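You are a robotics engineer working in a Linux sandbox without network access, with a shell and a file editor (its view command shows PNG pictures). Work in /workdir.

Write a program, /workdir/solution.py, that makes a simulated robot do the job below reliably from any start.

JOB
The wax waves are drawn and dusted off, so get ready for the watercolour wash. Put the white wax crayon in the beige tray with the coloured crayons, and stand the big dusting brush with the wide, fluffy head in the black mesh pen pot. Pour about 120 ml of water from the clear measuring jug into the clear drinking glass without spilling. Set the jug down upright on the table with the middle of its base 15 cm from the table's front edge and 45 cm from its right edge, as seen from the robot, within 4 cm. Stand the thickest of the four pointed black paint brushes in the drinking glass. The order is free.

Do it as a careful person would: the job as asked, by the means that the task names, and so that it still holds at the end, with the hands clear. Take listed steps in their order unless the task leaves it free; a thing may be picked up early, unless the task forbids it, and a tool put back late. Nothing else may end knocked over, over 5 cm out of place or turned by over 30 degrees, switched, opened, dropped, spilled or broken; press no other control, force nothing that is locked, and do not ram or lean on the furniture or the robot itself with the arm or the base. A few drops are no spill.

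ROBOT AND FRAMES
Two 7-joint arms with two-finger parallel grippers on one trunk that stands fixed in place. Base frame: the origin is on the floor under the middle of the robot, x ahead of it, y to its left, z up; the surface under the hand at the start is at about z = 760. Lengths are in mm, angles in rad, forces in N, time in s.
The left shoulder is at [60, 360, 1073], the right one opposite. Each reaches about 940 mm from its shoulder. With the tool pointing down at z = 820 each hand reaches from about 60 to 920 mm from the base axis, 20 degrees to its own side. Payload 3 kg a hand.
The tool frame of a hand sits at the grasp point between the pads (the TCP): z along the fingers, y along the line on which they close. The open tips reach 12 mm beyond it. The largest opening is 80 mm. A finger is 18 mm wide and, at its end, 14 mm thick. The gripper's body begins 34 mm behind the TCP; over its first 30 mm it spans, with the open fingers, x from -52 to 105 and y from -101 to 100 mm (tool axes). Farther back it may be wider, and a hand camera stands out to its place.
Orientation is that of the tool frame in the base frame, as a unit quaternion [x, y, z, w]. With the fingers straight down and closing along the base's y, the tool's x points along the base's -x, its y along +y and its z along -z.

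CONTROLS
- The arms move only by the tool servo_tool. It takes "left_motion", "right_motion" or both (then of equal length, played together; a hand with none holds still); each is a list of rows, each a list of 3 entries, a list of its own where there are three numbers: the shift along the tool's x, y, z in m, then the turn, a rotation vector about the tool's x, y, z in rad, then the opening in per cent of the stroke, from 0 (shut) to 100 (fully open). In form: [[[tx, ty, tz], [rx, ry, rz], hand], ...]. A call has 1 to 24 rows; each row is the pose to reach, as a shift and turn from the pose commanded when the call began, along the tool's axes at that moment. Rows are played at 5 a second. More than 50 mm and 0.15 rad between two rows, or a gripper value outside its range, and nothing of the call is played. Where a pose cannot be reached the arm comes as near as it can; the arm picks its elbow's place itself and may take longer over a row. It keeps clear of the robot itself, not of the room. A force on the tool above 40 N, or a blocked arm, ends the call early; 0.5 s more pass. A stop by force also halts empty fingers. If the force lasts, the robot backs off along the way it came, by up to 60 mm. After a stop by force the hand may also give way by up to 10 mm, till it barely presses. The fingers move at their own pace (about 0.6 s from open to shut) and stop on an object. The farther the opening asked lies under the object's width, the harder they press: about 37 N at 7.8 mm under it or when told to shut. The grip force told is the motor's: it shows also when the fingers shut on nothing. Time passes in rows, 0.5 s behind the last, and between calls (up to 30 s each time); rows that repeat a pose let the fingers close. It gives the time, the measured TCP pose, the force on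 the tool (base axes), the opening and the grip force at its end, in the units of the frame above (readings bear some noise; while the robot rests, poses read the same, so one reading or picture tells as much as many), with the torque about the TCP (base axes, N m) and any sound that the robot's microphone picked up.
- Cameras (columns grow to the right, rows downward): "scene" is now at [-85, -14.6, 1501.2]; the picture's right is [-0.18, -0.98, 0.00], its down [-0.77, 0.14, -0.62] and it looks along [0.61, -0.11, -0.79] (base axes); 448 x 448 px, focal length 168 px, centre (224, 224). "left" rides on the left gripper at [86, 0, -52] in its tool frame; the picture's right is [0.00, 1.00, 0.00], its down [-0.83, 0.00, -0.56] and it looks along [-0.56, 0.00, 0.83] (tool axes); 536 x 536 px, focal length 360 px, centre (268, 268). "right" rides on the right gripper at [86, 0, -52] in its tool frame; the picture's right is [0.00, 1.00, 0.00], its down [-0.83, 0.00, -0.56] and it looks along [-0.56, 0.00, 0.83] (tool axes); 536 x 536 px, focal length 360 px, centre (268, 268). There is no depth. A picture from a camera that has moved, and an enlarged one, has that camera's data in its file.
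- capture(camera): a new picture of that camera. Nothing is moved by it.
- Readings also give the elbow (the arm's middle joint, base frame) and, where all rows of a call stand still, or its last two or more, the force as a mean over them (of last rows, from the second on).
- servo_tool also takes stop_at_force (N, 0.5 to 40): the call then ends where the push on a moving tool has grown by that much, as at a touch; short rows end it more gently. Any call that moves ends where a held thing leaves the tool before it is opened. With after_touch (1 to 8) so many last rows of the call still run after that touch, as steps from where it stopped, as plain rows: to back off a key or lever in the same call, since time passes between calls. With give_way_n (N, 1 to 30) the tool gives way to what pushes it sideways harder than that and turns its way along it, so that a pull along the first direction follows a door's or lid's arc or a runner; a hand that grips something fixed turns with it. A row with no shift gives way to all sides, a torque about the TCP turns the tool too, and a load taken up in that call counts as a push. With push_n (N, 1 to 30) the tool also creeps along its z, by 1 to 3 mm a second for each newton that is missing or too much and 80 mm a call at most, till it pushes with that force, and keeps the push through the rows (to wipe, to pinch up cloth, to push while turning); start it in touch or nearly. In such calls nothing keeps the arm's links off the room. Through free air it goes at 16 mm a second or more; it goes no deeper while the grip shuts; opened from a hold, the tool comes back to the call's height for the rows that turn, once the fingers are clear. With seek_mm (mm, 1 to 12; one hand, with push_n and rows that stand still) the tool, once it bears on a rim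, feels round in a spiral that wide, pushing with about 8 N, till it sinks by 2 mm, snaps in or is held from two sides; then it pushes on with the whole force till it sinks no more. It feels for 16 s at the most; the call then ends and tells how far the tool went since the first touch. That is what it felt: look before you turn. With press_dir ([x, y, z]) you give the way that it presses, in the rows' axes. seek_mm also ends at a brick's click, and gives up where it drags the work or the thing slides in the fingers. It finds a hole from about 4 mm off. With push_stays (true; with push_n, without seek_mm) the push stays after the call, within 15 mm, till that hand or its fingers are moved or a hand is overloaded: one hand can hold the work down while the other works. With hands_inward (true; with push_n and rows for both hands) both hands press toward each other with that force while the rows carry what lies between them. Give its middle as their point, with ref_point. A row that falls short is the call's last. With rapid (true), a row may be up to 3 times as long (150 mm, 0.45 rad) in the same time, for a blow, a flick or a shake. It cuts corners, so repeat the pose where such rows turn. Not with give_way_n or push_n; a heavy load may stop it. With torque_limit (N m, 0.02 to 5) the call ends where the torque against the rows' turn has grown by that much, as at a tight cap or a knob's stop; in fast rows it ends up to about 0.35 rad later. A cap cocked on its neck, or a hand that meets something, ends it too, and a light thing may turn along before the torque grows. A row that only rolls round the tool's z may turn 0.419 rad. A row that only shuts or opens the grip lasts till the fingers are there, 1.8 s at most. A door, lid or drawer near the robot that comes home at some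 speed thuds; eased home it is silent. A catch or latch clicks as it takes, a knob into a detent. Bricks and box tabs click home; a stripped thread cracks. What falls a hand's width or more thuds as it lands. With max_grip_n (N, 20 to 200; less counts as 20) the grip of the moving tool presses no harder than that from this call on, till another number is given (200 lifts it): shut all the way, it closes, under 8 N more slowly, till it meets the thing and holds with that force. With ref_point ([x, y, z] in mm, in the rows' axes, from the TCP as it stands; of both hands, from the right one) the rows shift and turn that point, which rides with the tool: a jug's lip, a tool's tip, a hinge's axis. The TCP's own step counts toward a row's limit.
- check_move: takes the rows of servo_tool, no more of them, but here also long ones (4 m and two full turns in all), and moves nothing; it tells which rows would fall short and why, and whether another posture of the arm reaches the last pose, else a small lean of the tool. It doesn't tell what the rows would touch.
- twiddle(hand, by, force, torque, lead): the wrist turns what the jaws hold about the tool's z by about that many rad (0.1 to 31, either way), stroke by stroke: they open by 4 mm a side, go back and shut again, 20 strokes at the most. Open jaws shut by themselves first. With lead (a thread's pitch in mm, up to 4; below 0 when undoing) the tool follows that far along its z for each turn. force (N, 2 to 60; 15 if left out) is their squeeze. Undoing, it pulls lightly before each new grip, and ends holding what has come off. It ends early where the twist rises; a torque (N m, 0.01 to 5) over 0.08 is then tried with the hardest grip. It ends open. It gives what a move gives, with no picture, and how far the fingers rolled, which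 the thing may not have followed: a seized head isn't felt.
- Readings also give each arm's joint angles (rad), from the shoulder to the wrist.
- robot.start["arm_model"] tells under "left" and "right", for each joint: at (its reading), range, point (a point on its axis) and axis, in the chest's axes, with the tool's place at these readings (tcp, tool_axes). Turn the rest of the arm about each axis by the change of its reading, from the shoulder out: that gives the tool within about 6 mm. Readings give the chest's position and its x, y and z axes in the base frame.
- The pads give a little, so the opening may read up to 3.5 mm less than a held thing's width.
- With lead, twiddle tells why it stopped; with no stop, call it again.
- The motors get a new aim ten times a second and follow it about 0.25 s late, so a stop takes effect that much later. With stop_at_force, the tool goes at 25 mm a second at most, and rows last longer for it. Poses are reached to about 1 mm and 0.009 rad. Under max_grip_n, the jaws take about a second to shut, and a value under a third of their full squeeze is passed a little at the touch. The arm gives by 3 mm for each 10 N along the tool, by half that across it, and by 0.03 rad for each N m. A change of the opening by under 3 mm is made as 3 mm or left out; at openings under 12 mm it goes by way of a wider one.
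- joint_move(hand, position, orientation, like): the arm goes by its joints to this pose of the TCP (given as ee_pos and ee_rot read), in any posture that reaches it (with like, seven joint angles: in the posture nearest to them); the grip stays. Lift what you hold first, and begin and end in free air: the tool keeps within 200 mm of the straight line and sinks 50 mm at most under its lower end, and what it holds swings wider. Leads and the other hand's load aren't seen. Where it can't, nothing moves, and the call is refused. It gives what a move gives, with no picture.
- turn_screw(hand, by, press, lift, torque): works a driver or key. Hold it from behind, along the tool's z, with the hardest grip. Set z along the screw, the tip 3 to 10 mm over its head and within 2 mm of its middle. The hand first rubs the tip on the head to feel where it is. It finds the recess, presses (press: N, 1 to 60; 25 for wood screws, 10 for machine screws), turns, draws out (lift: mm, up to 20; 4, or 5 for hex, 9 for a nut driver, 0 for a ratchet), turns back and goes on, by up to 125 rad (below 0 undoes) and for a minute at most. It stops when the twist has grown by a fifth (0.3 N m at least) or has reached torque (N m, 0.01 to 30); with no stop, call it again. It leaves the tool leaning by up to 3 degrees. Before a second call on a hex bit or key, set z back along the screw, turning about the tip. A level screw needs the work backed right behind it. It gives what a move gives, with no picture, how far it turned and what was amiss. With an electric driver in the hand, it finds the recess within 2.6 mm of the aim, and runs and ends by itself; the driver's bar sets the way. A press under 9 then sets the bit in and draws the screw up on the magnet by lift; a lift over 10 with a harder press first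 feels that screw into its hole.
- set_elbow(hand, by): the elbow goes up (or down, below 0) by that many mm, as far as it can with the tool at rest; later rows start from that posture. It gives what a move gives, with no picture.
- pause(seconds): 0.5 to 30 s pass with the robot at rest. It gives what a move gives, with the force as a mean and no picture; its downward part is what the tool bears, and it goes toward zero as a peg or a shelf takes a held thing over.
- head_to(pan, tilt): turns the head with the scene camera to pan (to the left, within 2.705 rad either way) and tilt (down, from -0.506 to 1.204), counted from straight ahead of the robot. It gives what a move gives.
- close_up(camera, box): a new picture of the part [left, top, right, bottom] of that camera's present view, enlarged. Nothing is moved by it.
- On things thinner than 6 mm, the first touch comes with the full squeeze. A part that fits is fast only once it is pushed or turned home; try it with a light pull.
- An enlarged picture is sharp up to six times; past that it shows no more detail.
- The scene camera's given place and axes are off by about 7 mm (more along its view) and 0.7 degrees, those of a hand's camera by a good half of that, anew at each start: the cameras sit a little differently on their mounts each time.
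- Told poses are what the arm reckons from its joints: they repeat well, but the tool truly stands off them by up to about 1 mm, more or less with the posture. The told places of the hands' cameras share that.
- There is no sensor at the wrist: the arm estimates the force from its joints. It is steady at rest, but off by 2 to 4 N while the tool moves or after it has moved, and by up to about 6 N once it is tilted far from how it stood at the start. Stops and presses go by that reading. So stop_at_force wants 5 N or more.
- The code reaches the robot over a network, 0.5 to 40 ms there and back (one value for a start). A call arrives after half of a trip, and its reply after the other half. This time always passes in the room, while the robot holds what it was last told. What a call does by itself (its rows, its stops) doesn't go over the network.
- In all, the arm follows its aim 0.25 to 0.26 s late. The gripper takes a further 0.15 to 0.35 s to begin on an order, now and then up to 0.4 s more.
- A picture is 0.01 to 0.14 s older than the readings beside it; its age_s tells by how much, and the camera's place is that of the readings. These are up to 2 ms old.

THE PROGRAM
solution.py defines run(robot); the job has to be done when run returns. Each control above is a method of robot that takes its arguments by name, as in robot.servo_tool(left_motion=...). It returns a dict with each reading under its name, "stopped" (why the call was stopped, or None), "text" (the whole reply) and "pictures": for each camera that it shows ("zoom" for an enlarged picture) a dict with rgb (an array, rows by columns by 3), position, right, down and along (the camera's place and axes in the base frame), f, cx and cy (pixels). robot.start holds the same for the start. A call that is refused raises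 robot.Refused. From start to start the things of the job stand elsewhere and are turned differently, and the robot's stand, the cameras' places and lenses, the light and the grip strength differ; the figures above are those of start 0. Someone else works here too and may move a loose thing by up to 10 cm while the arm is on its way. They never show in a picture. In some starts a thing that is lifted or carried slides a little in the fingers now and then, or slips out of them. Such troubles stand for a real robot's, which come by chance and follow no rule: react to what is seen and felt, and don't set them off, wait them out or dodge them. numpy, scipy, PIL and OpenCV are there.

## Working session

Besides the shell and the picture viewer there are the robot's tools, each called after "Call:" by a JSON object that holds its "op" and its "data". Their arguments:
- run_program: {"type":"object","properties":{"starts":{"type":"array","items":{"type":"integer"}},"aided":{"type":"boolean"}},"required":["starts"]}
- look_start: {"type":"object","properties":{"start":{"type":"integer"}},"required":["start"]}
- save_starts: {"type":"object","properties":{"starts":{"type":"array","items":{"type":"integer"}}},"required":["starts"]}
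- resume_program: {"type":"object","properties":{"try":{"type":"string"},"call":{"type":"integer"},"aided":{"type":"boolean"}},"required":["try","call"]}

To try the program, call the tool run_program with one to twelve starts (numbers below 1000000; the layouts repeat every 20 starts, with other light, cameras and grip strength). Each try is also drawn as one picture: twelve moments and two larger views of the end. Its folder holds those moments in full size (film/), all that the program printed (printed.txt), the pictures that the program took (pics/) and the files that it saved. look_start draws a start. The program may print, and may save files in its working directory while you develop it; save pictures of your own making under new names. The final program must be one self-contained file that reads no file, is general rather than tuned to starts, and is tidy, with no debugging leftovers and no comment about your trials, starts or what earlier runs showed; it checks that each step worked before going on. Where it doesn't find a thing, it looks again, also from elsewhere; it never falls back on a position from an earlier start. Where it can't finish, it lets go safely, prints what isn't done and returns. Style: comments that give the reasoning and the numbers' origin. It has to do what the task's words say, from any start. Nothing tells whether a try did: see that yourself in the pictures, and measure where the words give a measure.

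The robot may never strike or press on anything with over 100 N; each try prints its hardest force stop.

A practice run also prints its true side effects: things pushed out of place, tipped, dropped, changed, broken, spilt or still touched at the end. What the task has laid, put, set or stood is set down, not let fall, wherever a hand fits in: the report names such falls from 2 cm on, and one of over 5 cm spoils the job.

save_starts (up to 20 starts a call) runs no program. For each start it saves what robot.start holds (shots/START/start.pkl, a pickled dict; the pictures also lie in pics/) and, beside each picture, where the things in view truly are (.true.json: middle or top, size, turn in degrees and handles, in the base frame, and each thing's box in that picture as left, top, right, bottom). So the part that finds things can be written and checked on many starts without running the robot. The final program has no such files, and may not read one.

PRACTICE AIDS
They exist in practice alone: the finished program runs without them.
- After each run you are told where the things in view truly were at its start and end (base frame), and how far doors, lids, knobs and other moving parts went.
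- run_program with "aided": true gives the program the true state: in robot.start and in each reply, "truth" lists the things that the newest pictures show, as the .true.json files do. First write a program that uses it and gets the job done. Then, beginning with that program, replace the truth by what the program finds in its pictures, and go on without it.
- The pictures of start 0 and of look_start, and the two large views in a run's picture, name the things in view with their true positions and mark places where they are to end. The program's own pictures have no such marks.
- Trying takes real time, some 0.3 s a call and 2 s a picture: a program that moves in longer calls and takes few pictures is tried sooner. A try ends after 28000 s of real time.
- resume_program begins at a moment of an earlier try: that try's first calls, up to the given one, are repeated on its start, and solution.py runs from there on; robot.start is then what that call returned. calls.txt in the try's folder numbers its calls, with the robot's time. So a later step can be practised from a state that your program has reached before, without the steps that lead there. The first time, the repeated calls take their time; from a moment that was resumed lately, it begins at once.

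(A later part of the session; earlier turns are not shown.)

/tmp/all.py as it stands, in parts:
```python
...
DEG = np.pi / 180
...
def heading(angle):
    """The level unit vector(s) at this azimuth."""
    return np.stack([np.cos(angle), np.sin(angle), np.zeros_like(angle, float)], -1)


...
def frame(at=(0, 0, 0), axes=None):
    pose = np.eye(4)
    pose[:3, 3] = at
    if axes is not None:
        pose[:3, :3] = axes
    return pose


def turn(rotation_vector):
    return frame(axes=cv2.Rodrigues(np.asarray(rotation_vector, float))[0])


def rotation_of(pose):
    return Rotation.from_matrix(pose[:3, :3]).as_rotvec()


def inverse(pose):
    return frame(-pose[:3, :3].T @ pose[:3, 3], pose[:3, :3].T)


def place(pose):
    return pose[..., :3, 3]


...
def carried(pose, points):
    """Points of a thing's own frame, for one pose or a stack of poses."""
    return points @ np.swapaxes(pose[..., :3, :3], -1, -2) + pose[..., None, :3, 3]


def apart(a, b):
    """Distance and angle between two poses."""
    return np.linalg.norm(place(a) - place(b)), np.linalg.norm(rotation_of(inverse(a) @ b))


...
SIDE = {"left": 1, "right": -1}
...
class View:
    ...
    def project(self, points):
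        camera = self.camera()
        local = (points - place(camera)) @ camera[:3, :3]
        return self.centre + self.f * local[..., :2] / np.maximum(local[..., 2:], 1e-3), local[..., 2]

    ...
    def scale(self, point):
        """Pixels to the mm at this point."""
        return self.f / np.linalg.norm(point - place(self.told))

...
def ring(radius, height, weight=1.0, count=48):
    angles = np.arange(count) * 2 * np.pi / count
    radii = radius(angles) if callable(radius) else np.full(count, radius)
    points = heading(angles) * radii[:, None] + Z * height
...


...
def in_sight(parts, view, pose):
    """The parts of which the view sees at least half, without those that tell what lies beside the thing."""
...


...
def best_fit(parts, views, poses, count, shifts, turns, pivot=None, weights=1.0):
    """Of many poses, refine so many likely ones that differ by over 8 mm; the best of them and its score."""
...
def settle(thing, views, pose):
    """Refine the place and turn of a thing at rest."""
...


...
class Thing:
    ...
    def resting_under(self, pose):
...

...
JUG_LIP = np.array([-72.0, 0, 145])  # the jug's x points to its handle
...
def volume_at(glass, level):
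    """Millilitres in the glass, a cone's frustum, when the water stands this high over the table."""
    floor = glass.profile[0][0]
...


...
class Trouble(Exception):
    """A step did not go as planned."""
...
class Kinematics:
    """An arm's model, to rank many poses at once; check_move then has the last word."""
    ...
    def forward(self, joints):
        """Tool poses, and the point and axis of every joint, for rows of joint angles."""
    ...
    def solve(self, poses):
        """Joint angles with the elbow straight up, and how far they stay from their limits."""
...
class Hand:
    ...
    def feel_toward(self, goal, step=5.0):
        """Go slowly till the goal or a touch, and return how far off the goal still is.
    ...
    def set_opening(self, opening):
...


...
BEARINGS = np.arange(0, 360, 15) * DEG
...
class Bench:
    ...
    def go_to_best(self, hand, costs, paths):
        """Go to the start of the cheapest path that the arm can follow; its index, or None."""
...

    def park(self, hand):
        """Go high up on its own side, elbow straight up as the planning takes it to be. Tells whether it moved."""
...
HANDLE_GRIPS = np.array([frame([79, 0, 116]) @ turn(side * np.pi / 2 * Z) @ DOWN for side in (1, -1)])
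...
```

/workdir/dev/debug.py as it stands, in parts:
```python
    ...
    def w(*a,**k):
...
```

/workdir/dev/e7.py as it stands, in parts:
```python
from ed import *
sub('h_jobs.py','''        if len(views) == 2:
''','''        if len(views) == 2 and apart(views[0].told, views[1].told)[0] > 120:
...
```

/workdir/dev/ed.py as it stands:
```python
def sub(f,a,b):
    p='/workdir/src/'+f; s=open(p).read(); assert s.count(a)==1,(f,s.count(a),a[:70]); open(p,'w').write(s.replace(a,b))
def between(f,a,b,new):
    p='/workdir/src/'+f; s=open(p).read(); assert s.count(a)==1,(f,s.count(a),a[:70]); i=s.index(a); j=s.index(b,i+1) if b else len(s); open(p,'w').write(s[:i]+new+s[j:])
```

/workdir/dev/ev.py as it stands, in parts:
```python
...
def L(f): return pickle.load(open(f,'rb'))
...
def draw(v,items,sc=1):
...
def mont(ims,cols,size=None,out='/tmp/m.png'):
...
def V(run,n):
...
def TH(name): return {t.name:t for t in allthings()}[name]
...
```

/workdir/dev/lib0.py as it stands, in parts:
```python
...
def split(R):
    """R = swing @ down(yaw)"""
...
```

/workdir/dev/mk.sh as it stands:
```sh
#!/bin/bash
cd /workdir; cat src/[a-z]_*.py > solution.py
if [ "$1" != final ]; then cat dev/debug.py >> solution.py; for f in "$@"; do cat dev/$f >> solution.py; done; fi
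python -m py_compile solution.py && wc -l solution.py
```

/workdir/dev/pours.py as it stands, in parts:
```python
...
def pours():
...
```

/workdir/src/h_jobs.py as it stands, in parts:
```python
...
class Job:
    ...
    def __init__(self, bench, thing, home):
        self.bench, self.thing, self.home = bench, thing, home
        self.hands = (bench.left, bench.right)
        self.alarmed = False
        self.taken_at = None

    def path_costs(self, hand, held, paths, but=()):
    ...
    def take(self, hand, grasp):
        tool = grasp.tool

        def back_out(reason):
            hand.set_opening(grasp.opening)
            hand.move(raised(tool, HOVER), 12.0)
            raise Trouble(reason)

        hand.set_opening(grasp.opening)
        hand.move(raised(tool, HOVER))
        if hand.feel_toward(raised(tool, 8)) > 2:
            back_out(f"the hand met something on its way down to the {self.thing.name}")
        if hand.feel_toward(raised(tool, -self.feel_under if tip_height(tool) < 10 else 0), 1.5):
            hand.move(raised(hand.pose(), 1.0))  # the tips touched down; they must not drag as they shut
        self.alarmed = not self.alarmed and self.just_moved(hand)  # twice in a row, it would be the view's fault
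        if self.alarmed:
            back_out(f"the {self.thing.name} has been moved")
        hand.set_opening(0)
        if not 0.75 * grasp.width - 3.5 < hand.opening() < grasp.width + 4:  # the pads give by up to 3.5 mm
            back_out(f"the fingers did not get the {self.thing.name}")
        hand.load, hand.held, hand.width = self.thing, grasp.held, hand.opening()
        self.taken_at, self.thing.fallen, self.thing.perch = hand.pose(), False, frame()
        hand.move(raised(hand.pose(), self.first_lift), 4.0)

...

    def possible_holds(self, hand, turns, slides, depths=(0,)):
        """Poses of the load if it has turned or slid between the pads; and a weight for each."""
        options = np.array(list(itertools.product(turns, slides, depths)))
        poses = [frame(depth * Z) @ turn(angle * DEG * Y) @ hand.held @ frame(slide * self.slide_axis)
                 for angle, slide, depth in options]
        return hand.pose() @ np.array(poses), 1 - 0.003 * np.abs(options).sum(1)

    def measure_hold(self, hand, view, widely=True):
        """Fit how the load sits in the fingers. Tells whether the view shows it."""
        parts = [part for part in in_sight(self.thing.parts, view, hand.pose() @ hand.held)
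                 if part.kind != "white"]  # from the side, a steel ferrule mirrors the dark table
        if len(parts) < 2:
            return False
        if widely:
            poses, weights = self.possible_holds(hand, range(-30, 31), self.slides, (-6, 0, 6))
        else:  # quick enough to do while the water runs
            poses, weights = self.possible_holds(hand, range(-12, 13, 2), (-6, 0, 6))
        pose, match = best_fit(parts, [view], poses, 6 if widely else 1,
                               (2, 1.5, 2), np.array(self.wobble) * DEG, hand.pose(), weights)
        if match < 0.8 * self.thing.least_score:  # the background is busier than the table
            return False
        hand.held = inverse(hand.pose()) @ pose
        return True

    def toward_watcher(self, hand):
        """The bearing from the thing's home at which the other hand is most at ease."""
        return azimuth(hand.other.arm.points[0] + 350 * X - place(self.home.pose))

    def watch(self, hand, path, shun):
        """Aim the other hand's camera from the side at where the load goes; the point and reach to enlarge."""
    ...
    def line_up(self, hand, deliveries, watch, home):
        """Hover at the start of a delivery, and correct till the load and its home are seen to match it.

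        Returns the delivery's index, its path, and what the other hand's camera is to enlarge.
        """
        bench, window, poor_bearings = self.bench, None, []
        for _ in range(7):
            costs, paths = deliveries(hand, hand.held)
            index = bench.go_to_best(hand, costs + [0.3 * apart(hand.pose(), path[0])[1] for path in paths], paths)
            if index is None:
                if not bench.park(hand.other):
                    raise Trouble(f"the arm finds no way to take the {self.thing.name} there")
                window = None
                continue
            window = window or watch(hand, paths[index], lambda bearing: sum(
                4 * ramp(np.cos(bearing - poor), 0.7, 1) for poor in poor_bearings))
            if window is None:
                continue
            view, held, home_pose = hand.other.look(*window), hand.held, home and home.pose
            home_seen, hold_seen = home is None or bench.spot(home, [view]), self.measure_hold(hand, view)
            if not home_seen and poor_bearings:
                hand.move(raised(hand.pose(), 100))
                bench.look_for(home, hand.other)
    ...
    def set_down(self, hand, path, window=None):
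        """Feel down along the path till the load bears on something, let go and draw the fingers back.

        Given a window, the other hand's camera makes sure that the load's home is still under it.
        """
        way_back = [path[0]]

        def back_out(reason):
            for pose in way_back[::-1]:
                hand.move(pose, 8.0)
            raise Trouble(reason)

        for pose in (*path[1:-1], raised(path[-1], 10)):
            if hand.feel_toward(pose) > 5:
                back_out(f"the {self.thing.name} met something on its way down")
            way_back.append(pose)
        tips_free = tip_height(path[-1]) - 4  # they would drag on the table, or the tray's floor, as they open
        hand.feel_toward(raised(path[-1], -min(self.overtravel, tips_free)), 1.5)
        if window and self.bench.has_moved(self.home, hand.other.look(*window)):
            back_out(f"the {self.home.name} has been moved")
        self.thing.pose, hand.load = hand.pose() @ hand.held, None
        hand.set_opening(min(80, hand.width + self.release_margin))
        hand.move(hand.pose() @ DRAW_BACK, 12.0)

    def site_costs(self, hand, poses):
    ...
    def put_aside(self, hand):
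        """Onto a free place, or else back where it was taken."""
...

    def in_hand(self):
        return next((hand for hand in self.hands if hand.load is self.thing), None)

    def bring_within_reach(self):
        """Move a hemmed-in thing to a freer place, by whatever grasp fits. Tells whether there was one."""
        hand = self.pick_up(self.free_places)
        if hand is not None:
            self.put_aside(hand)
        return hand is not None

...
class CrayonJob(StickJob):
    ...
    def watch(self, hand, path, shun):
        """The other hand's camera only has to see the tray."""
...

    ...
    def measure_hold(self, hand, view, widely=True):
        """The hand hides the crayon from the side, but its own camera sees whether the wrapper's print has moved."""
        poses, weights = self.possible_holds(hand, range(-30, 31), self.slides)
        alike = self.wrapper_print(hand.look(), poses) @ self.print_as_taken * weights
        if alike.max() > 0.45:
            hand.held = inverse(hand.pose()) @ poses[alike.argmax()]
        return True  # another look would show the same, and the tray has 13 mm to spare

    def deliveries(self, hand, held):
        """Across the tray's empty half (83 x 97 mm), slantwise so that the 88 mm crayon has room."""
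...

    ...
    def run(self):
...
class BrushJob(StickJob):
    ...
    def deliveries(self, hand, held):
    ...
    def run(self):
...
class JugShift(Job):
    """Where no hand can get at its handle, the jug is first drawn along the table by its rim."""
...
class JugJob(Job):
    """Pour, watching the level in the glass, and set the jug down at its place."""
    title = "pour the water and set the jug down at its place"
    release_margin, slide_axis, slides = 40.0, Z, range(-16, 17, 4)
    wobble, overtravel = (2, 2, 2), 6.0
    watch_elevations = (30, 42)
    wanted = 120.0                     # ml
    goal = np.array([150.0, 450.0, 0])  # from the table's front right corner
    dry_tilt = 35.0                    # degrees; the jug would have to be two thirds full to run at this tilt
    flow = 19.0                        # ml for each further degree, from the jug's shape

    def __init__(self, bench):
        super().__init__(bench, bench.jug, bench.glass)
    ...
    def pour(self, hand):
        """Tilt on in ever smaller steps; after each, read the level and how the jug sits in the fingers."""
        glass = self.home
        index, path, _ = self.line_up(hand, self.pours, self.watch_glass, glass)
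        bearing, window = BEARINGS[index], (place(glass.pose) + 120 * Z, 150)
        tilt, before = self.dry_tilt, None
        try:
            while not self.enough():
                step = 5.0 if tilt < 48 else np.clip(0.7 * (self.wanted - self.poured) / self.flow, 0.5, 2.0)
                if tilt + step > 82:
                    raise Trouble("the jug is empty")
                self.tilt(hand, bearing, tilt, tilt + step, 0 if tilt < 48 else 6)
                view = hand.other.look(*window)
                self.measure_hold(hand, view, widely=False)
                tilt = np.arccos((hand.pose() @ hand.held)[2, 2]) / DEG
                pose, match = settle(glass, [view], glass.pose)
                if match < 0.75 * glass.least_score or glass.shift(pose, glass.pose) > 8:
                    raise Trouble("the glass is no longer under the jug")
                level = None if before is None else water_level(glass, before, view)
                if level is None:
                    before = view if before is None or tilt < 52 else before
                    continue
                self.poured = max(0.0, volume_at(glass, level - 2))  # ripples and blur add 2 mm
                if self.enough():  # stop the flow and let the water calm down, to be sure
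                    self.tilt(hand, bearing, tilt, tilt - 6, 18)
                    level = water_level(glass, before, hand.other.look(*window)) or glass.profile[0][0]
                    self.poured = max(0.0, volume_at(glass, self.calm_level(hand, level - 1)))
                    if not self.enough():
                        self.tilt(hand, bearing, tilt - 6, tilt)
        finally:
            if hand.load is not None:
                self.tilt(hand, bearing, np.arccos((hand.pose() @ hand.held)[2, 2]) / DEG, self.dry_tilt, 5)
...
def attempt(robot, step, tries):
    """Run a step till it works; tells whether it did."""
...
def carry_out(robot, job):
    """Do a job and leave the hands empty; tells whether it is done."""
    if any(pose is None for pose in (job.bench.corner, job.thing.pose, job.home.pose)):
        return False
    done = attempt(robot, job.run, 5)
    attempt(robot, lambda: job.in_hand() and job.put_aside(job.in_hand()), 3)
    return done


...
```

```bash
cd /workdir/dev; cat > t19.py <<'E'
from pours import *
jug=TH('jug')
def nominal(h): return min((inverse(g) for g in HANDLE_GRIPS),key=lambda g:apart(g,h)[1])
def hold(v,parts,wide,wob):
    h0=nominal(v.held)
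    opts=np.array(list(itertools.product(range(-30,31,1 if wide else 3),range(-16,17,4),(-6,0,6) if wide else (0,))))
    poses=v.other@np.array([frame(d*Z)@turn(a*DEG*Y)@h0@frame(s*Z) for a,s,d in opts])
    ps=in_sight(parts,v,v.other@h0)
    pose,m=best_fit(ps,[v],poses,4 if wide else 1,(2,1.5,2),np.array(wob)*DEG,v.other,1-.003*np.abs(opts).sum(1))
    D=inverse(v.other)@pose@inverse(h0); lip=carried(inverse(v.other@h0)@pose,JUG_LIP[None])[0]-JUG_LIP
    return f'{len(ps)} {m:.2f} '+' '.join(f'{x:2.0f}' for x in rotation_of(D)/DEG)+' L'+' '.join(f'{x:3.0f}' for x in lip)
sel=sys.argv[1].split(',')
for d,hs,lv in pours():
    if not any(d.endswith(s) for s in sel): continue
    ns=[h[0] for h in hs]; ns=ns[:2]+ns[2:-1:3]+ns[-1:]
    print(d[14:],ns)
    for parts,wob in ((jug.parts,(2,2,.7)),(jug.parts+[ring(50.5,.5)],(2,2,.7))):
        print('   ',' | '.join(hold(V(d,n),parts,not(lv[0]-1<=n<=lv[-1]),wob) for n in ns))
E
time python t19.py 200,206,110,103,107,116,204
```

```text
019_start103 [21, 22, 23, 26, 29, 32, 35, 38]
    4 0.71  1 -0 -1 L  2   1  -3 | 4 0.66  1  1 -0 L  2  -1  -5 | 4 0.64  1  0 -0 L  2  -2  -6 | 4 0.64  1  0 -1 L  1  -2  -6 | 4 0.64  2  1 -1 L  1  -2  -6 | 4 0.58  1 -0 -1 L  1  -3  -5 | 4 0.58  1 -0 -1 L  1  -2  -6 | 4 0.65  1  0 -0 L -0   2  -4
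    5 0.65  1 -0 -1 L  3  -1  -4 | 5 0.58  2  1 -0 L  2  -2  -6 | 5 0.58  2  0 -1 L  2  -3  -6 | 5 0.58  2  1 -1 L  1  -4  -7 | 5 0.59  2  1 -1 L  1  -4  -6 | 5 0.56  2  0 -0 L  1  -1  -6 | 5 0.58  2  0  0 L  2   1  -5 | 5 0.61  1  0 -1 L  3  -1  -5
019_start107 [21, 22, 23, 26, 29, 32, 37]
    4 0.67 -3 -0 -1 L -1  -1  -5 | 4 0.61 -1 -0  0 L  0  -1  -2 | 4 0.71 -0 -1  1 L  0  -1  -4 | 4 0.63 -1 -3 -0 L -0  -1  -6 | 2 0.77 -1 -3  0 L -0   1 -10 | 2 0.74 -2 -2 -0 L  0   1 -10 | 3 0.59 -1 -2  1 L  1   3  -5
    5 0.63 -3  0 -1 L  0   0  -6 | 5 0.57 -1  0 -0 L  1  -1  -2 | 5 0.62  0  2  1 L  2   2  -3 | 5 0.58 -2  0  0 L  1   2  -9 | 3 0.71 -3 -1  0 L  0   2 -11 | 3 0.72 -3 -1  0 L  1   2 -10 | 4 0.61 -0 -4  1 L  3   6  -3
019_start116 [129, 130, 131, 134, 137, 140, 145]
    4 0.68 -1 -1 -0 L  2  -1  -3 | 4 0.63 -1 -1 -0 L  2   0  -4 | 4 0.63 -0 -1  1 L  1   6  -5 | 4 0.66 -0 -1  1 L  2   6  -5 | 4 0.65 -0 -2  0 L  1   2  -4 | 4 0.65 -1 -0  0 L  1   1  -4 | 3 0.90 -3 -1  1 L -1   3 -13
    5 0.64 -1  0  0 L  3   3  -4 | 5 0.49 -0 -2  0 L  2   0  -4 | 5 0.49 -1 -4 -0 L  2   1  -7 | 5 0.55 -1 -0  1 L  2   5  -5 | 5 0.56 -1  0  2 L  2   6  -5 | 5 0.57 -1  0  1 L  1   4  -5 | 4 0.83 -4 -1  1 L  0   3 -14
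020_start110 [22, 23, 24, 27, 30, 33, 36]
    4 0.71  1 -1 -0 L  0  -1  -8 | 3 0.74  2 -0 -1 L  2  -4 -11 | 3 0.74  1 -1 -1 L  1  -4 -11 | 3 0.75  1 -1 -0 L  1  -2 -10 | 3 0.71  2 -1 -0 L  1  -1 -10 | 3 0.72  2 -2 -1 L  1  -4 -11 | 4 0.71  3 -0  1 L -2   2 -15
    5 0.60  1 -1 -0 L  1  -3  -9 | 4 0.64  2 -0 -1 L  2  -3 -10 | 4 0.65  2  0 -1 L  1  -6 -12 | 4 0.64  2 -0 -1 L  1  -4 -11 | 4 0.61  2 -1 -0 L  1  -3 -11 | 4 0.64  3 -1 -0 L  2  -1 -10 | 5 0.67  4 -0  0 L -1   1 -16
024_start200 [30, 31, 32, 35, 38, 43]
    4 0.64  4  1  1 L -1  -0 -14 | 4 0.62  3  0  0 L  1   1 -15 | 4 0.55  1  4 -0 L -0   0  -9 | 4 0.38 -0 31  0 L  0  21   5 | 4 0.51  2  3 -2 L -0  -3 -14 | 4 0.65  2  2 -0 L  1  -0 -14
    5 0.65  4  1  1 L -1   0 -13 | 5 0.61  3  0 -0 L  1  -1 -14 | 5 0.52  1  4 -0 L -0  -0  -8 | 5 0.52  3  0 -0 L  1  -1 -15 | 5 0.52  3  3 -1 L -1  -3 -14 | 5 0.63  3  2 -0 L  0  -2 -15
024_start204 [24, 25, 26, 29, 32, 35, 38, 42]
    4 0.63  0  1  0 L  1  -1  -0 | 4 0.64  1 -0 -0 L  2   1   1 | 4 0.69  1 -0 -1 L  2   1   2 | 4 0.65  1  0 -1 L  2  -0   1 | 3 0.77  0  0 -0 L  2  -3  -1 | 3 0.74 -0 -0 -0 L  1  -1  -2 | 3 0.74  0 -0  0 L  1  -1  -1 | 3 0.78 -0  1  0 L  3  -0  -1
    5 0.64  0  0 -0 L  2  -2  -1 | 5 0.62  1 -0 -0 L  2   1   1 | 5 0.61  1 -1  0 L  2   2   2 | 5 0.58  0 -0 -1 L  1  -2  -1 | 4 0.70  0  0 -0 L  2  -3  -1 | 4 0.63  0 -0 -0 L  1  -2  -2 | 4 0.64  0 -0 -0 L  1  -1  -2 | 4 0.70 -0  0 -0 L  2  -1  -0
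024_start206 [24, 25, 26, 29, 32, 35, 38, 41]
    4 0.70  2 -1 -1 L  1  -1 -15 | 4 0.73  3 -0  0 L  1  -0 -16 | 4 0.65  2 -0 -1 L  1  -4 -17 | 4 0.64  3 -1 -1 L  0  -3 -17 | 4 0.61  3 -0 -1 L  1  -2 -16 | 4 0.54  1 -1 -1 L  0  -5 -16 | 4 0.65  4 -0  0 L  0   2 -15 | 3 0.85  3  0 -0 L -2   0 -18
    5 0.65  3 -1 -1 L  1  -2 -16 | 5 0.68  3 -0  0 L  1   0 -16 | 5 0.60  3  0 -2 L  1  -6 -17 | 5 0.58  3  0 -1 L  1  -6 -17 | 5 0.55  3 -0 -1 L  1  -3 -17 | 5 0.54  4 -0 -0 L -1  -2 -17 | 5 0.58  4 -0  0 L  0   1 -16 | 4 0.76  4  0  0 L -2   0 -19
real	0m28.287s
user	0m28.147s
sys	0m0.268s
```

```bash
cd /workdir/dev; cat > /tmp/a.py <<'E'
import sys; sys.path.insert(0,'/workdir/dev')
from ev import *
ims=[]
for r,n in (('024_start206',24),('024_start206',41),('024_start204',24),('024_start204',42),('020_start110',36),('024_start200',43)):
    v=V(r,n); c=v.project(place(v.other)[None])[0][0]; im=(255*(v.rgb/255)**.75).astype('u1')[:,:,::-1]
    k=70*v.scale(place(v.other)); M=np.array([[200/k,0,200-c[0]*200/k],[0,200/k,200-c[1]*200/k]])
    ims.append(cv2.warpAffine(im,M,(400,400),flags=cv2.INTER_CUBIC)[::-1,::-1])
mont(ims,3)
E
python /tmp/a.py
```

```text
(no output)
```

View /tmp/m.png

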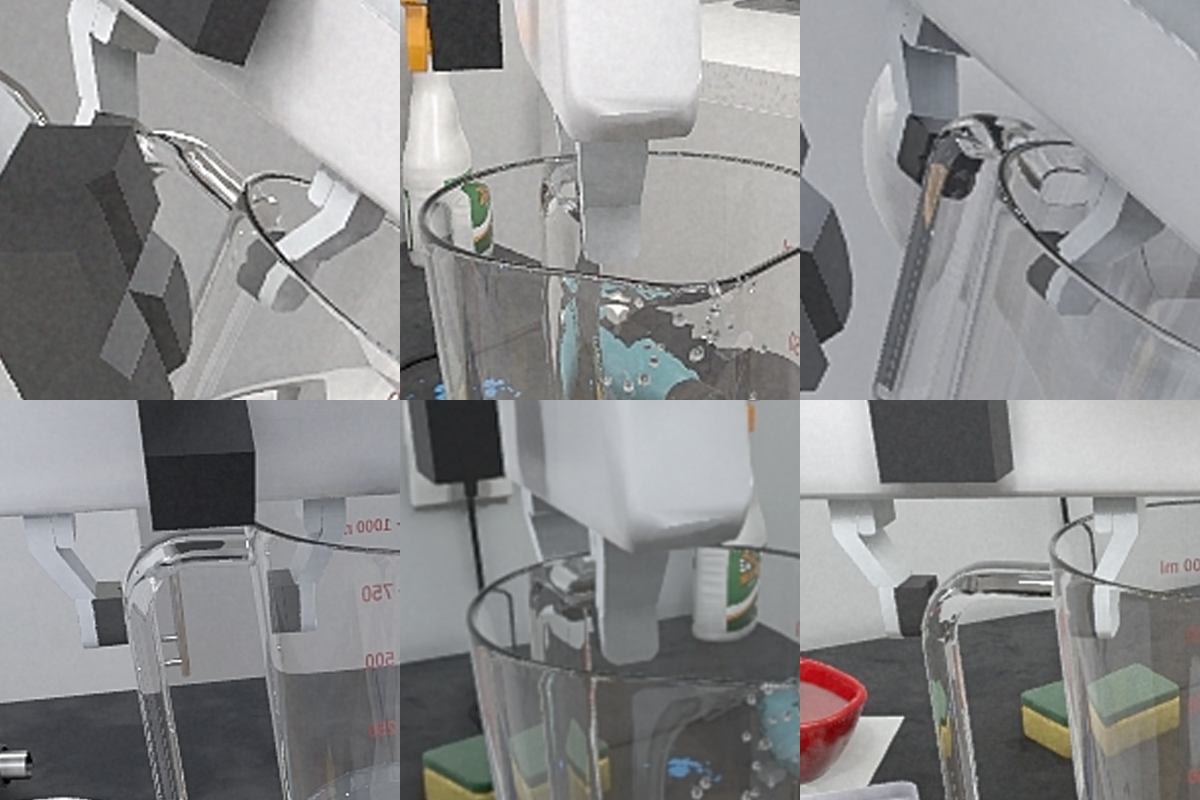

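```bash
cd /workdir/dev; cat > /tmp/e.py <<'E'
import sys; sys.path.insert(0,'/workdir/dev')
from ed import *
f='h_jobs.py'
sub(f,"""        self.taken_at = None
""","""        self.taken_at = self.taken_as = None  # the tool's pose, and the thing's in the tool, when the fingers shut
""")
sub(f,"""        self.taken_at, self.thing.fallen, self.thing.perch = hand.pose(), False, frame()
""","""        self.taken_at, self.taken_as, self.thing.fallen, self.thing.perch = hand.pose(), grasp.held, False, frame()
""")
between(f,"    def possible_holds(self, hand, turns","    def toward_watcher",'''    def possible_holds(self, hand, held, turns, slides, depths=(0,)):
        """Poses of the load if it has turned or slid between the pads; and a weight for each."""
        options = np.array(list(itertools.product(turns, slides, depths)))
        poses = [frame(depth * Z) @ turn(angle * DEG * Y) @ held @ frame(slide * self.slide_axis)
                 for angle, slide, depth in options]
        return hand.pose() @ np.array(poses), 1 - 0.003 * np.abs(options).sum(1)

    def side_parts(self):
        """What shows of the thing from the side, where a steel ferrule mirrors the dark table."""
        return [part for part in self.thing.parts if part.kind != "white"]

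    def measure_hold(self, hand, view, near=None):
        """Fit how the load sits in the fingers; more quickly near a known hold. Tells whether the view shows it.

        No fit starts from the last one's result, or their errors would add up.
        """
        parts = in_sight(self.side_parts(), view, hand.pose() @ hand.held)
        if len(parts) < 2:
            return False
        if near is None:
            poses, weights = self.possible_holds(hand, self.taken_as, range(-30, 31), self.slides, (-6, 0, 6))
        else:
            poses, weights = self.possible_holds(hand, near, range(-12, 13, 2), range(-12, 13, 4))
        pose, match = best_fit(parts, [view], poses, 6 if near is None else 1,
                               (2, 1.5, 2), np.array(self.wobble) * DEG, hand.pose(), weights)
        if match < 0.8 * self.thing.least_score:  # the background is busier than the table
            return False
        hand.held = inverse(hand.pose()) @ pose
        return True

''')
between(f,"        bench, window, poor_bearings = self.bench, None, []","            window = window or watch(",'''        bench, index, window, poor_bearings = self.bench, None, None, []
        for _ in range(7):
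            (costs, paths), chosen = deliveries(hand, hand.held), index
            effort = [0.3 * apart(hand.pose(), path[0])[1] + (k != chosen) for k, path in enumerate(paths)]
            index = bench.go_to_best(hand, costs + effort, paths)
            window = window if index == chosen else None
            if index is None:
                if not bench.park(hand.other):
                    raise Trouble(f"the arm finds no way to take the {self.thing.name} there")
                continue
''')
sub(f,"""    def measure_hold(self, hand, view, widely=True):
        \"\"\"The hand hides""","""    def measure_hold(self, hand, view, near=None):
        \"\"\"The hand hides""")
sub(f,"self.possible_holds(hand, range(-30, 31), self.slides)","self.possible_holds(hand, self.taken_as, range(-30, 31), self.slides)")
sub(f,"40.0, Z, range(-16, 17, 4)","40.0, Z, range(-20, 5, 4)")
sub(f,"wobble, overtravel = (2, 2, 2), 6.0","wobble, overtravel = (2, 2, 0.7), 6.0")
sub(f,"""    def bring_within_reach(self):
        return JugShift(self).run()
""","""    def side_parts(self):
        return [*self.thing.parts, ring(50.5, 0.5)]  # its base, which from above shows only through the water

    def bring_within_reach(self):
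        return JugShift(self).run()
""")
sub(f,"""        bearing, window = BEARINGS[index], (place(glass.pose) + 120 * Z, 150)
        tilt, before = self.dry_tilt, None
""","""        bearing, lined_up, tilt, before = BEARINGS[index], hand.held, self.dry_tilt, None
        window = place(glass.pose) + 120 * Z + 25 * heading(bearing), 155
""")
sub(f,"self.measure_hold(hand, view, widely=False)","self.measure_hold(hand, view, lined_up)")
sub(f,"""                self.poured = max(0.0, volume_at(glass, level - 2))  # ripples and blur add 2 mm
""","""                at_least = self.poured + 0.65 * self.flow * step if self.poured > 60 else 0.0  # should ripples mislead
                self.poured = max(at_least, volume_at(glass, level - 2))  # they and the blur mostly add 2 mm
""")
E
python /tmp/e.py; ./mk.sh; sed -n '/def line_up/,/def set_down/p' ../src/h_jobs.py; grep -v "^.*table" ../runs/024_start205/log.txt | sed -n 15,110p | cut -c1-150 | grep -v "level\|hold jug"
```

```text
1912 solution.py
    def line_up(self, hand, deliveries, watch, home):
        """Hover at the start of a delivery, and correct till the load and its home are seen to match it.

        Returns the delivery's index, its path, and what the other hand's camera is to enlarge.
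        """
        bench, index, window, poor_bearings = self.bench, None, None, []
        for _ in range(7):
            (costs, paths), chosen = deliveries(hand, hand.held), index
            effort = [0.3 * apart(hand.pose(), path[0])[1] + (k != chosen) for k, path in enumerate(paths)]
            index = bench.go_to_best(hand, costs + effort, paths)
            window = window if index == chosen else None
            if index is None:
                if not bench.park(hand.other):
                    raise Trouble(f"the arm finds no way to take the {self.thing.name} there")
                continue
            window = window or watch(hand, paths[index], lambda bearing: sum(
                4 * ramp(np.cos(bearing - poor), 0.7, 1) for poor in poor_bearings))
            if window is None:
                continue
            view, held, home_pose = hand.other.look(*window), hand.held, home and home.pose
            home_seen, hold_seen = home is None or bench.spot(home, [view]), self.measure_hold(hand, view)
            if not home_seen and poor_bearings:
                hand.move(raised(hand.pose(), 100))
                bench.look_for(home, hand.other)
            if not home_seen or not (hold_seen or poor_bearings):
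                poor_bearings.append(azimuth(place(view.told) - window[0]))
                window = None
                continue
            home_shift = home.shift(home_pose, home.pose) if home else 0.0
            if home_shift < 8 and self.thing.shift(held, hand.held) < 12:
                path = deliveries(hand, hand.held)[1][index]
                hand.move(path[0], 10.0)
                return index, path, window
            window = window if home_shift < 25 else None
        raise Trouble(f"the {self.thing.name} could not be lined up")

    def set_down(self, hand, path, window=None):
[274|130] best right 45 (0.1, 0) 84 (356.3,-140.6,1100.0 y-135 t6) [ 0.1 -0.7  0.5  2.6  0.4  1.1 -0.5]
[275|130] spot glass [15] True (480.7,-13.4,760.0 y0 t0) same 0.72 other 0.37
[277|130] spot dusting brush [16] True (363.0,17.7,770.0 y106 t3) same 0.83 other 0.51
[292|140] just_moved dusting brush 17 False
[300|144] took dusting brush left (352.6,56.0,775.9 y-91 t25) at [40. -0.  4.] width 13.9 37.9
[345|165] best left 11 (1.3, 0) 13 (543.4,252.0,1022.8 y-15 t40) [-0.1  0.4  0.3  1.7 -0.1  1.8 -3.1]
[351|168] best right 30 (2.9, 0) 38 (382.1,50.7,1095.5 y-135 t26) [ 0.  -0.4  0.9  2.4  0.5  0.6 -0.2]
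[352|168] spot pen pot [18] True (592.9,242.0,760.0 y0 t0) same 0.85 other 0.35
[353|168] hold dusting brush 18 True 0.96 [ 0.1 -4.8 -0.1] [-0.5 -0.6  5. ] (548.1,251.4,979.9 y165 t73)
[359|170] best left 11 (0.8, 0) 16 (549.4,252.9,1028.1 y-15 t35) [-0.1  0.3  0.3  1.8 -0.1  1.7 -3.1]
[360|170] spot pen pot [19] True (592.9,242.0,760.0 y0 t0) same 0.86 other 0.35
[361|170] hold dusting brush 19 True 0.94 [ 0.1 -4.7 -0.2] [ 0.5 -0.5  5.5] (558.2,251.1,984.8 y165 t68)
[388|183] felt left 3.7 (570.1,247.2,900.7 y-15 t35) [-1.7, 0.4, 0.6]
[389|183] spot pen pot [20] True (593.1,242.1,760.0 y0 t0) same 0.80 other 0.32
[400|189] spot pen pot [21] True (593.3,242.2,760.0 y0 t0) same 0.79 other 0.34
[400|189] standing 21 True 0.66 (581.7,249.0,847.4 y153 t54)
[421|203] best right 1 (0.3, 0) 1 (464.6,-377.2,956.3 y-128 t0) [-0.3 -0.3  0.3  2.7  0.1  0.7 -1. ]
[431|211] best left 18 (0.2, 0) 31 (402.8,-149.9,1099.7 y90 t6) [ 0.2  0.2  0.8  1.8 -0.1  1.1 -0.5]
[433|211] spot jug [22] True (402.3,-329.5,760.0 y-37 t0) same 0.79 other 0.38
[435|211] confirm jug 23 True 4 0.53 (402.8,-324.3,760.0 y-42 t0)
[447|218] spot jug [24] True (400.8,-326.9,760.0 y-45 t0) same 0.71 other 0.46
[447|218] just_moved jug 24 False
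[455|222] took jug right (461.8,-376.8,876.0 y-132 t0) at [ 79.  -0. 116.] width 47.9 38.5
[455|222] best right None None 0 (462.0,-377.3,891.2 y-132 t0) [-0.3 -0.1  0.3  2.7  0.1  0.5 -0.9]
[486|235] best right 21 (0.2, 0) 10 (575.9,-109.1,1041.7 y-135 t35) [-0.4  0.1  1.   2.1 -0.9  1.   0.3]
[500|242] best left 6 (0.7, 0) 34 (659.4,164.5,1016.4 y45 t34) [-0.1  0.5  0.3  1.5  0.3  1.5 -2.2]
[501|242] spot glass [25] True (483.6,-14.5,760.0 y0 t0) same 0.59 other 0.33
[1025|284] calm 44.5 45.0
[1073|303] best right 11 (0.2, 0) 76 (540.1,-387.4,980.8 y-123 t3) [-0.6 -0.1  0.5  2.4  0.1  0.9 -1.1]
[1084|309] best left 18 (2.7, 0) 35 (280.2,-156.2,1095.7 y135 t26) [-0.2 -0.6  1.3  2.3  0.7  0.7 -0.1]
[1105|319] felt right 10.3 (538.8,-389.0,880.9 y-122 t3) [-1.0, -0.8, -2.8]
[1113|324] spot jug [43] True (475.2,-350.9,760.0 y-27 t0) same 0.57 other 0.37
[1124|333] best left 254 (2.0, 0) 7 (596.2,-66.8,856.5 y92 t25) [-1.8 -1.1  2.3  1.3  0.4  1.3 -1. ]
[1129|337] best right 120 (0.8, 0) 33 (369.0,-214.0,1160.4 y-120 t6) [-0.2 -0.9  0.5  2.5  0.5  1.4 -1. ]
[1130|337] spot glass [44] True (483.6,-12.1,760.0 y0 t0) same 0.52 other 0.35
[1132|337] spot thick paint brush [45] True (604.4,-30.8,766.0 y75 t0) same 0.89 other 0.52
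[1145|347] just_moved thick paint brush 46 False
[1147|348] TROUBLE the left arm was stopped: stopped in row 2 (left hand): the held thing left the tool; the commanded pose is now the measured one
[1160|357] best left 254 (1.9, 0) 10 (595.9,-68.7,855.9 y92 t25) [-1.8 -1.1  2.3  1.3  0.4  1.4 -1. ]
[1164|361] best right 120 (1.0, 0) 32 (368.7,-211.7,1160.4 y-120 t6) [-0.2 -0.9  0.5  2.5  0.5  1.4 -1. ]
[1166|361] spot glass [47] True (483.6,-12.5,760.0 y0 t0) same 0.47 other 0.36
[1167|361] spot thick paint brush [48] False (604.4,-30.8,766.0 y75 t0) same 0.18 other 0.51
[1167|361] confirm thick paint brush 48 False 9 0.17 (604.4,-30.8,766.0 y75 t0)
[1184|373] best right 64 (0.1, 0) 228 (616.0,-12.4,1030.0 y-120 t29) [ 0.2  0.9  0.8  1.  -0.7  2.  -0.2]
[1185|373] spot thick paint brush [49] False (604.4,-30.8,766.0 y75 t0) same 0.19 other 0.78
[1195|381] best right 4 (-0.5, 0) 102 (689.0,17.9,1011.3 y30 t1) [-0.1  1.1  1.2  1.2 -1.   1.5 -2.7]
[1197|381] spot thick paint brush [50] True (590.9,68.7,766.0 y110 t0) same 0.15 other 0.93
[1226|401] best left 362 (2.7, 0) 5 (609.8,17.9,855.2 y127 t25) [ 0.2  0.9  0.5  1.3 -0.5  1.5 -0.1]
[1232|405] best right 120 (4.2, 0) 18 (423.2,-84.2,1159.5 y-120 t6) [ 0.  -0.4  0.5  2.3  0.3  1.2 -0.6]
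[1233|405] spot glass [51] True (482.1,-11.7,760.0 y0 t0) same 0.68 other 0.31
[1233|405] spot pen pot [51] True (593.5,250.4,760.0 y0 t0) same 0.90 other 0.36
[1235|405] spot thick paint brush [52] True (590.5,65.4,766.0 y110 t0) same 0.85 other 0.58
[1248|413] best left 362 (2.6, 0) 7 (610.0,15.0,856.4 y127 t25) [ 0.2  0.9  0.5  1.3 -0.5  1.5 -0.1]
[1254|417] best right 121 (4.4, 0) 16 (383.3,-149.5,1086.2 y-120 t21) [ 0.2 -0.7  0.3  2.7  0.5  0.9 -0.9]
[1255|417] spot glass [53] True (482.1,-10.8,760.0 y0 t0) same 0.81 other 0.36
[1256|417] spot pen pot [53] True (592.9,249.6,760.0 y0 t0) same 0.89 other 0.34
[1258|417] spot thick paint brush [54] True (590.9,64.8,766.0 y110 t0) same 0.84 other 0.55
[1272|427] just_moved thick paint brush 55 False
[1280|431] took thick paint brush left (610.5,14.1,775.9 y127 t25) at [-55.   0.  10.] width 7.1 38.6
[1305|443] best left 14 (1.4, 0) 15 (435.3,-37.7,1045.4 y30 t43) [-0.6  0.8  1.4  2.  -0.   1.2 -1.7]
[1311|446] best right 38 (1.0, 0) 52 (530.0,-287.2,1096.0 y-75 t26) [ 0.2 -0.2 -0.2  2.2  0.4  1.3 -2. ]
[1312|446] spot glass [56] True (482.4,-12.6,760.0 y0 t0) same 0.63 other 0.29
[1313|446] hold thick paint brush 56 True 0.97 [ 0.2  0.1 -0.4] [ 7.5 -0.8  2.2] (448.2,-28.9,984.4 y31 t68)
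[1340|457] spot glass [57] True (482.3,-13.6,760.0 y0 t0) same 0.51 other 0.38
[1353|463] spot glass [58] True (482.1,-13.6,760.0 y0 t0) same 0.49 other 0.34
[1353|463] standing 58 True 1.04 (449.7,-19.9,854.9 y8 t48)
```

```bash
cd /workdir/dev; cat > /tmp/a.py <<'E'
import sys; sys.path.insert(0,'/workdir/dev')
from ev import *
ims=[]
for n in (21,44,47,51,46,48):
    v=V('024_start205',n); w=V('024_start205',44)
    ims.append(draw(v,[(TH(k).parts,w.poses[k]) for k in ('dusting brush','pen pot','thick paint brush')]))
    if n in (44,47): print(n,settle(TH('pen pot'),[v],w.poses['pen pot']))
mont(ims,3,536)
E
python /tmp/a.py
```

```text
44 (array([[  1.  ,   0.  ,   0.  , 593.32],
       [  0.  ,   1.  ,   0.  , 242.23],
       [  0.  ,   0.  ,   1.  , 760.  ],
       [  0.  ,   0.  ,   0.  ,   1.  ]]), 0.30457168095455905)
47 (array([[  1.  ,   0.  ,   0.  , 593.32],
       [  0.  ,   1.  ,   0.  , 242.23],
       [  0.  ,   0.  ,   1.  , 760.  ],
       [  0.  ,   0.  ,   0.  ,   1.  ]]), 0.30457168095455905)
```

View /tmp/m.png

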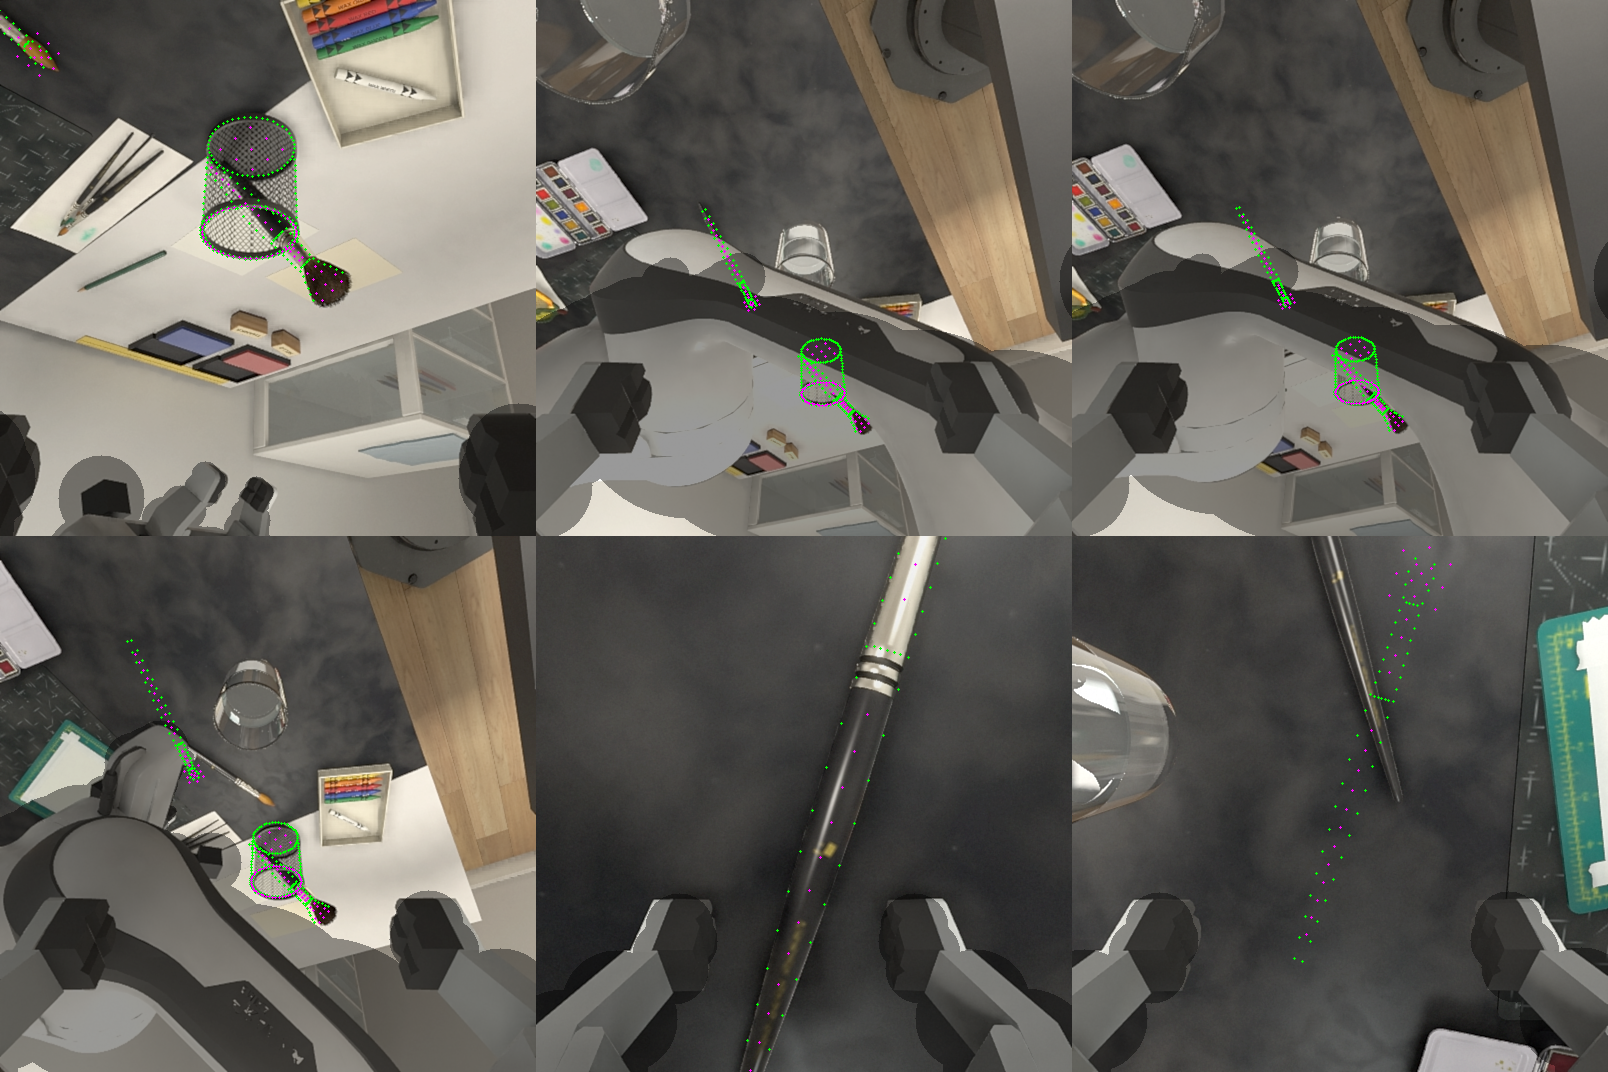

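```bash
cd /workdir/dev; cat > t20.py <<'E'
from ev import *
import re
st=L('/workdir/shots/0/start.pkl'); chest=frame(st['chest position'],np.transpose(st['chest axes']))
K={h:Kinematics(st['arm_model'][h],chest,SIDE[h]) for h in SIDE}
rows=[]
for d in sorted(sum((glob.glob(f'/workdir/runs/{p}_*') for p in sys.argv[1:]),[])):
    for t,h,q in re.findall(r'\|(\d+)\] best (\w+) \d+.*\[(.*?)\]',open(d+'/log.txt').read()):
        q=np.array(q.split(),float); k=K[h]; T,P,_=k.forward(q[None]); q0=k.solve(T)[0]; P0=k.forward(q0)[1]
        rows.append((np.linalg.norm(P[0,3]-P0[0,3]),d[14:],t,h,q,P[0,3].round(),P0[0,3].round(),P[0,5].round()))
rows.sort(key=lambda r:-r[0]); print(len(rows),np.percentile([r[0] for r in rows],[50,75,90,97]))
for r in rows[:14]: print(round(r[0]),*r[1:])
print()
for r in sorted(rows,key=lambda r:r[5][2])[:5]: print(round(r[0]),*r[1:])
E
python t20.py 019 020 024; grep -n "" ../runs/024_start205/calls.txt | awk '$2>355 && $2<406' | cut -c1-60 | tr '\n' ';'; ls ../runs/024_start205/film
```

```text
760 [ 23.88  55.87 108.08 198.69]
439 019_start101 162 left [-1.5 -1.5  1.6  2.8 -0.2 -0.6 -1.4] [ 120.   40. 1093.] [  99.  356. 1397.] [ 349.  357. 1063.]
358 024_start200 329 right [-1.4  1.2  1.5  2.4 -0.9  0.6 -0.9] [ 191. -638. 1182.] [ 155. -346. 1385.] [ 472. -383. 1079.]
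320 024_start203 441 right [ 0.1 -1.3  0.9  2.8  0.9  1.2 -0.1] [-236. -325. 1207.] [ -23. -517. 1347.] [ 103. -128. 1241.]
294 024_start200 342 right [-1.1  1.   1.6  2.3 -0.9  1.2 -1.5] [ 253. -558. 1246.] [ 144. -325. 1387.] [ 481. -253. 1149.]
293 020_start135 226 right [-0.5 -1.   1.2  2.6  0.4  0.9 -0.5] [-122. -173. 1269.] [  34. -384. 1398.] [ 255.  -94. 1196.]
279 024_start206 94 right [-0.  -0.9  1.4  2.6  0.9  0.7  0.4] [-179. -279. 1280.] [  64. -347. 1399.] [  74.  -14. 1138.]
278 020_start110 359 left [-0.9  1.1  1.6  1.9 -0.4  1.7 -1.9] [ 299.  529. 1218.] [ 198.  315. 1366.] [ 576.  250. 1208.]
265 024_start204 309 right [-1.1 -0.9  1.2  2.6  0.9  1.2  1. ] [  25. -121. 1293.] [  34. -363. 1399.] [ 377. -261. 1191.]
261 024_start200 345 right [-1.   0.9  1.7  2.2 -0.9  1.3 -1.5] [ 259. -518. 1278.] [ 125. -325. 1391.] [ 476. -197. 1215.]
260 024_start201 153 left [-0.6 -0.8  1.7  2.6  1.2  0.8 -1. ] [ -87.  160. 1286.] [ 118.  285. 1385.] [ 213.   43. 1061.]
259 024_start201 183 left [-1.4 -0.8  1.6  2.7  0.3 -0.4 -2.4] [ 102.  121. 1291.] [  90.  357. 1398.] [ 375.  296. 1069.]
257 020_start110 295 left [ 0.1 -0.9  1.1  2.5  0.7  0.8  0.2] [-171.  309. 1299.] [  47.  404. 1396.] [  87.   18. 1243.]
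256 024_start201 135 left [-0.6 -0.8  1.7  2.6  1.2  0.9 -1. ] [ -87.  160. 1286.] [ 117.  280. 1385.] [ 213.   43. 1061.]
256 024_start206 302 left [ 0.  -0.9  1.1  2.5  0.9  0.8 -0.1] [-164.  287. 1299.] [  42.  403. 1396.] [ 121.   23. 1243.]

40 019_start109 318 left [ 0.2  1.3  0.4  0.9 -0.8  0.5 -2.6] [ 372.  264. 1084.] [ 358.  228. 1096.] [699.  98. 944.]
50 019_start109 1519 left [ 0.2  1.3  0.5  0.9 -0.9  0.5 -2.5] [ 370.  257. 1088.] [ 350.  214. 1104.] [690.  70. 958.]
38 019_start109 742 left [ 0.2  1.3  0.5  0.8 -0.7  0.7 -2.7] [ 370.  257. 1088.] [ 355.  224. 1100.] [707.  82. 991.]
439 019_start101 162 left [-1.5 -1.5  1.6  2.8 -0.2 -0.6 -1.4] [ 120.   40. 1093.] [  99.  356. 1397.] [ 349.  357. 1063.]
67 019_start109 1374 left [ 0.1  1.3  0.7  0.9 -1.1  0.6 -2.5] [ 374.  275. 1097.] [ 350.  219. 1123.] [700.  81. 994.]
188:188 357.3 s servo_tool;189:189 357.5 s check_move;190:190 360.8 s servo_tool;191:191 360.9 s capture;192:192 361.2 s capture;193:193 362.0 s check_move;194:194 367.3 s servo_tool;195:195 369.1 s joint_move;196:196 369.4 s check_move;197:197 372.8 s servo_tool;198:198 372.8 s close_up;199:199 373.6 s check_move;200:200 378.9 s servo_tool;201:201 380.6 s servo_tool;202:202 380.7 s close_up;203:203 382.2 s check_move;204:204 387.5 s servo_tool;205:205 390.2 s servo_tool;206:206 394.9 s joint_move;207:207 395.7 s check_move;208:208 400.6 s servo_tool;209:209 400.8 s check_move;210:210 404.9 s servo_tool;211:211 405.0 s capture;212:212 405.5 s capture;00_0s.png
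01_26s.png
02_64s.png
03_92s.png
04_110s.png
05_138s.png
06_170s.png
07_222s.png
08_264s.png
09_333s.png
10_395s.png
11_485s.png
```

```bash
cd /workdir; grep -h TROUBLE runs/0{13,19,20,24}_*/log.txt | sed 's/^[^]]*] //' | cut -c1-130 | sort | uniq -c | sort -rn
```

```text
     10 TROUBLE the thick paint brush is nowhere to be seen
     10 TROUBLE the dusting brush is nowhere to be seen
      5 TROUBLE the white crayon is nowhere to be seen
      5 TROUBLE the dusting brush met something on its way down
      4 TROUBLE the white crayon could not be lined up
      3 TROUBLE the white crayon slipped out of the fingers
      3 TROUBLE the thick paint brush slipped out of the fingers
      3 TROUBLE the left arm was stopped: stopped in row 13 (left hand): the force on the tool passed its limit at 40 N (the readings are 
      2 TROUBLE the thick paint brush is not where it was seen
      1 TROUBLE the thick paint brush has been moved
      1 TROUBLE the left arm was stopped: stopped in row 2 (left hand): the held thing left the tool; the commanded pose is now the measur
      1 TROUBLE the left arm fell short
      1 TROUBLE the jug slipped out of the fingers
      1 TROUBLE the fingers did not get the thick paint brush
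      1 TROUBLE the dusting brush slipped out of the fingers
      1 TROUBLE the dusting brush did not stay in the pen pot
```

```bash
cd /workdir/dev; cat > /tmp/e.py <<'E'
import sys; sys.path.insert(0,'/workdir/dev')
from ed import *
f='h_jobs.py'
sub(f,"""        hand.set_opening(0)
        if not 0.75""","""        try:
            hand.set_opening(0)
        except Trouble as trouble:
            back_out(str(trouble))
        if not 0.75""")
sub(f,"""            back_out(f"the {self.home.name} has been moved")
        self.thing.pose, hand.load""","""            back_out(f"the {self.home.name} has been moved")
        self.release(hand)

    def release(self, hand):
        self.thing.pose, hand.load""")
sub(f,"""    def in_hand(self):
""","""    def let_go(self, hand):
        \"\"\"The last resort: lower the load onto whatever is under it.\"\"\"
        hand.feel_toward(self.thing.resting_under(hand.pose() @ hand.held) @ inverse(hand.held))
        self.thing.fallen = True
        self.release(hand)

    def in_hand(self):
""")
sub(f,"""    attempt(robot, lambda: job.in_hand() and job.put_aside(job.in_hand()), 3)
    return done
""","""    for way, tries in ((job.put_aside, 3), (job.let_go, 1)):
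        attempt(robot, lambda: job.in_hand() and way(job.in_hand()), tries)
    return done
""")
E
python /tmp/e.py; ./mk.sh
```

```text
1925 solution.py
```

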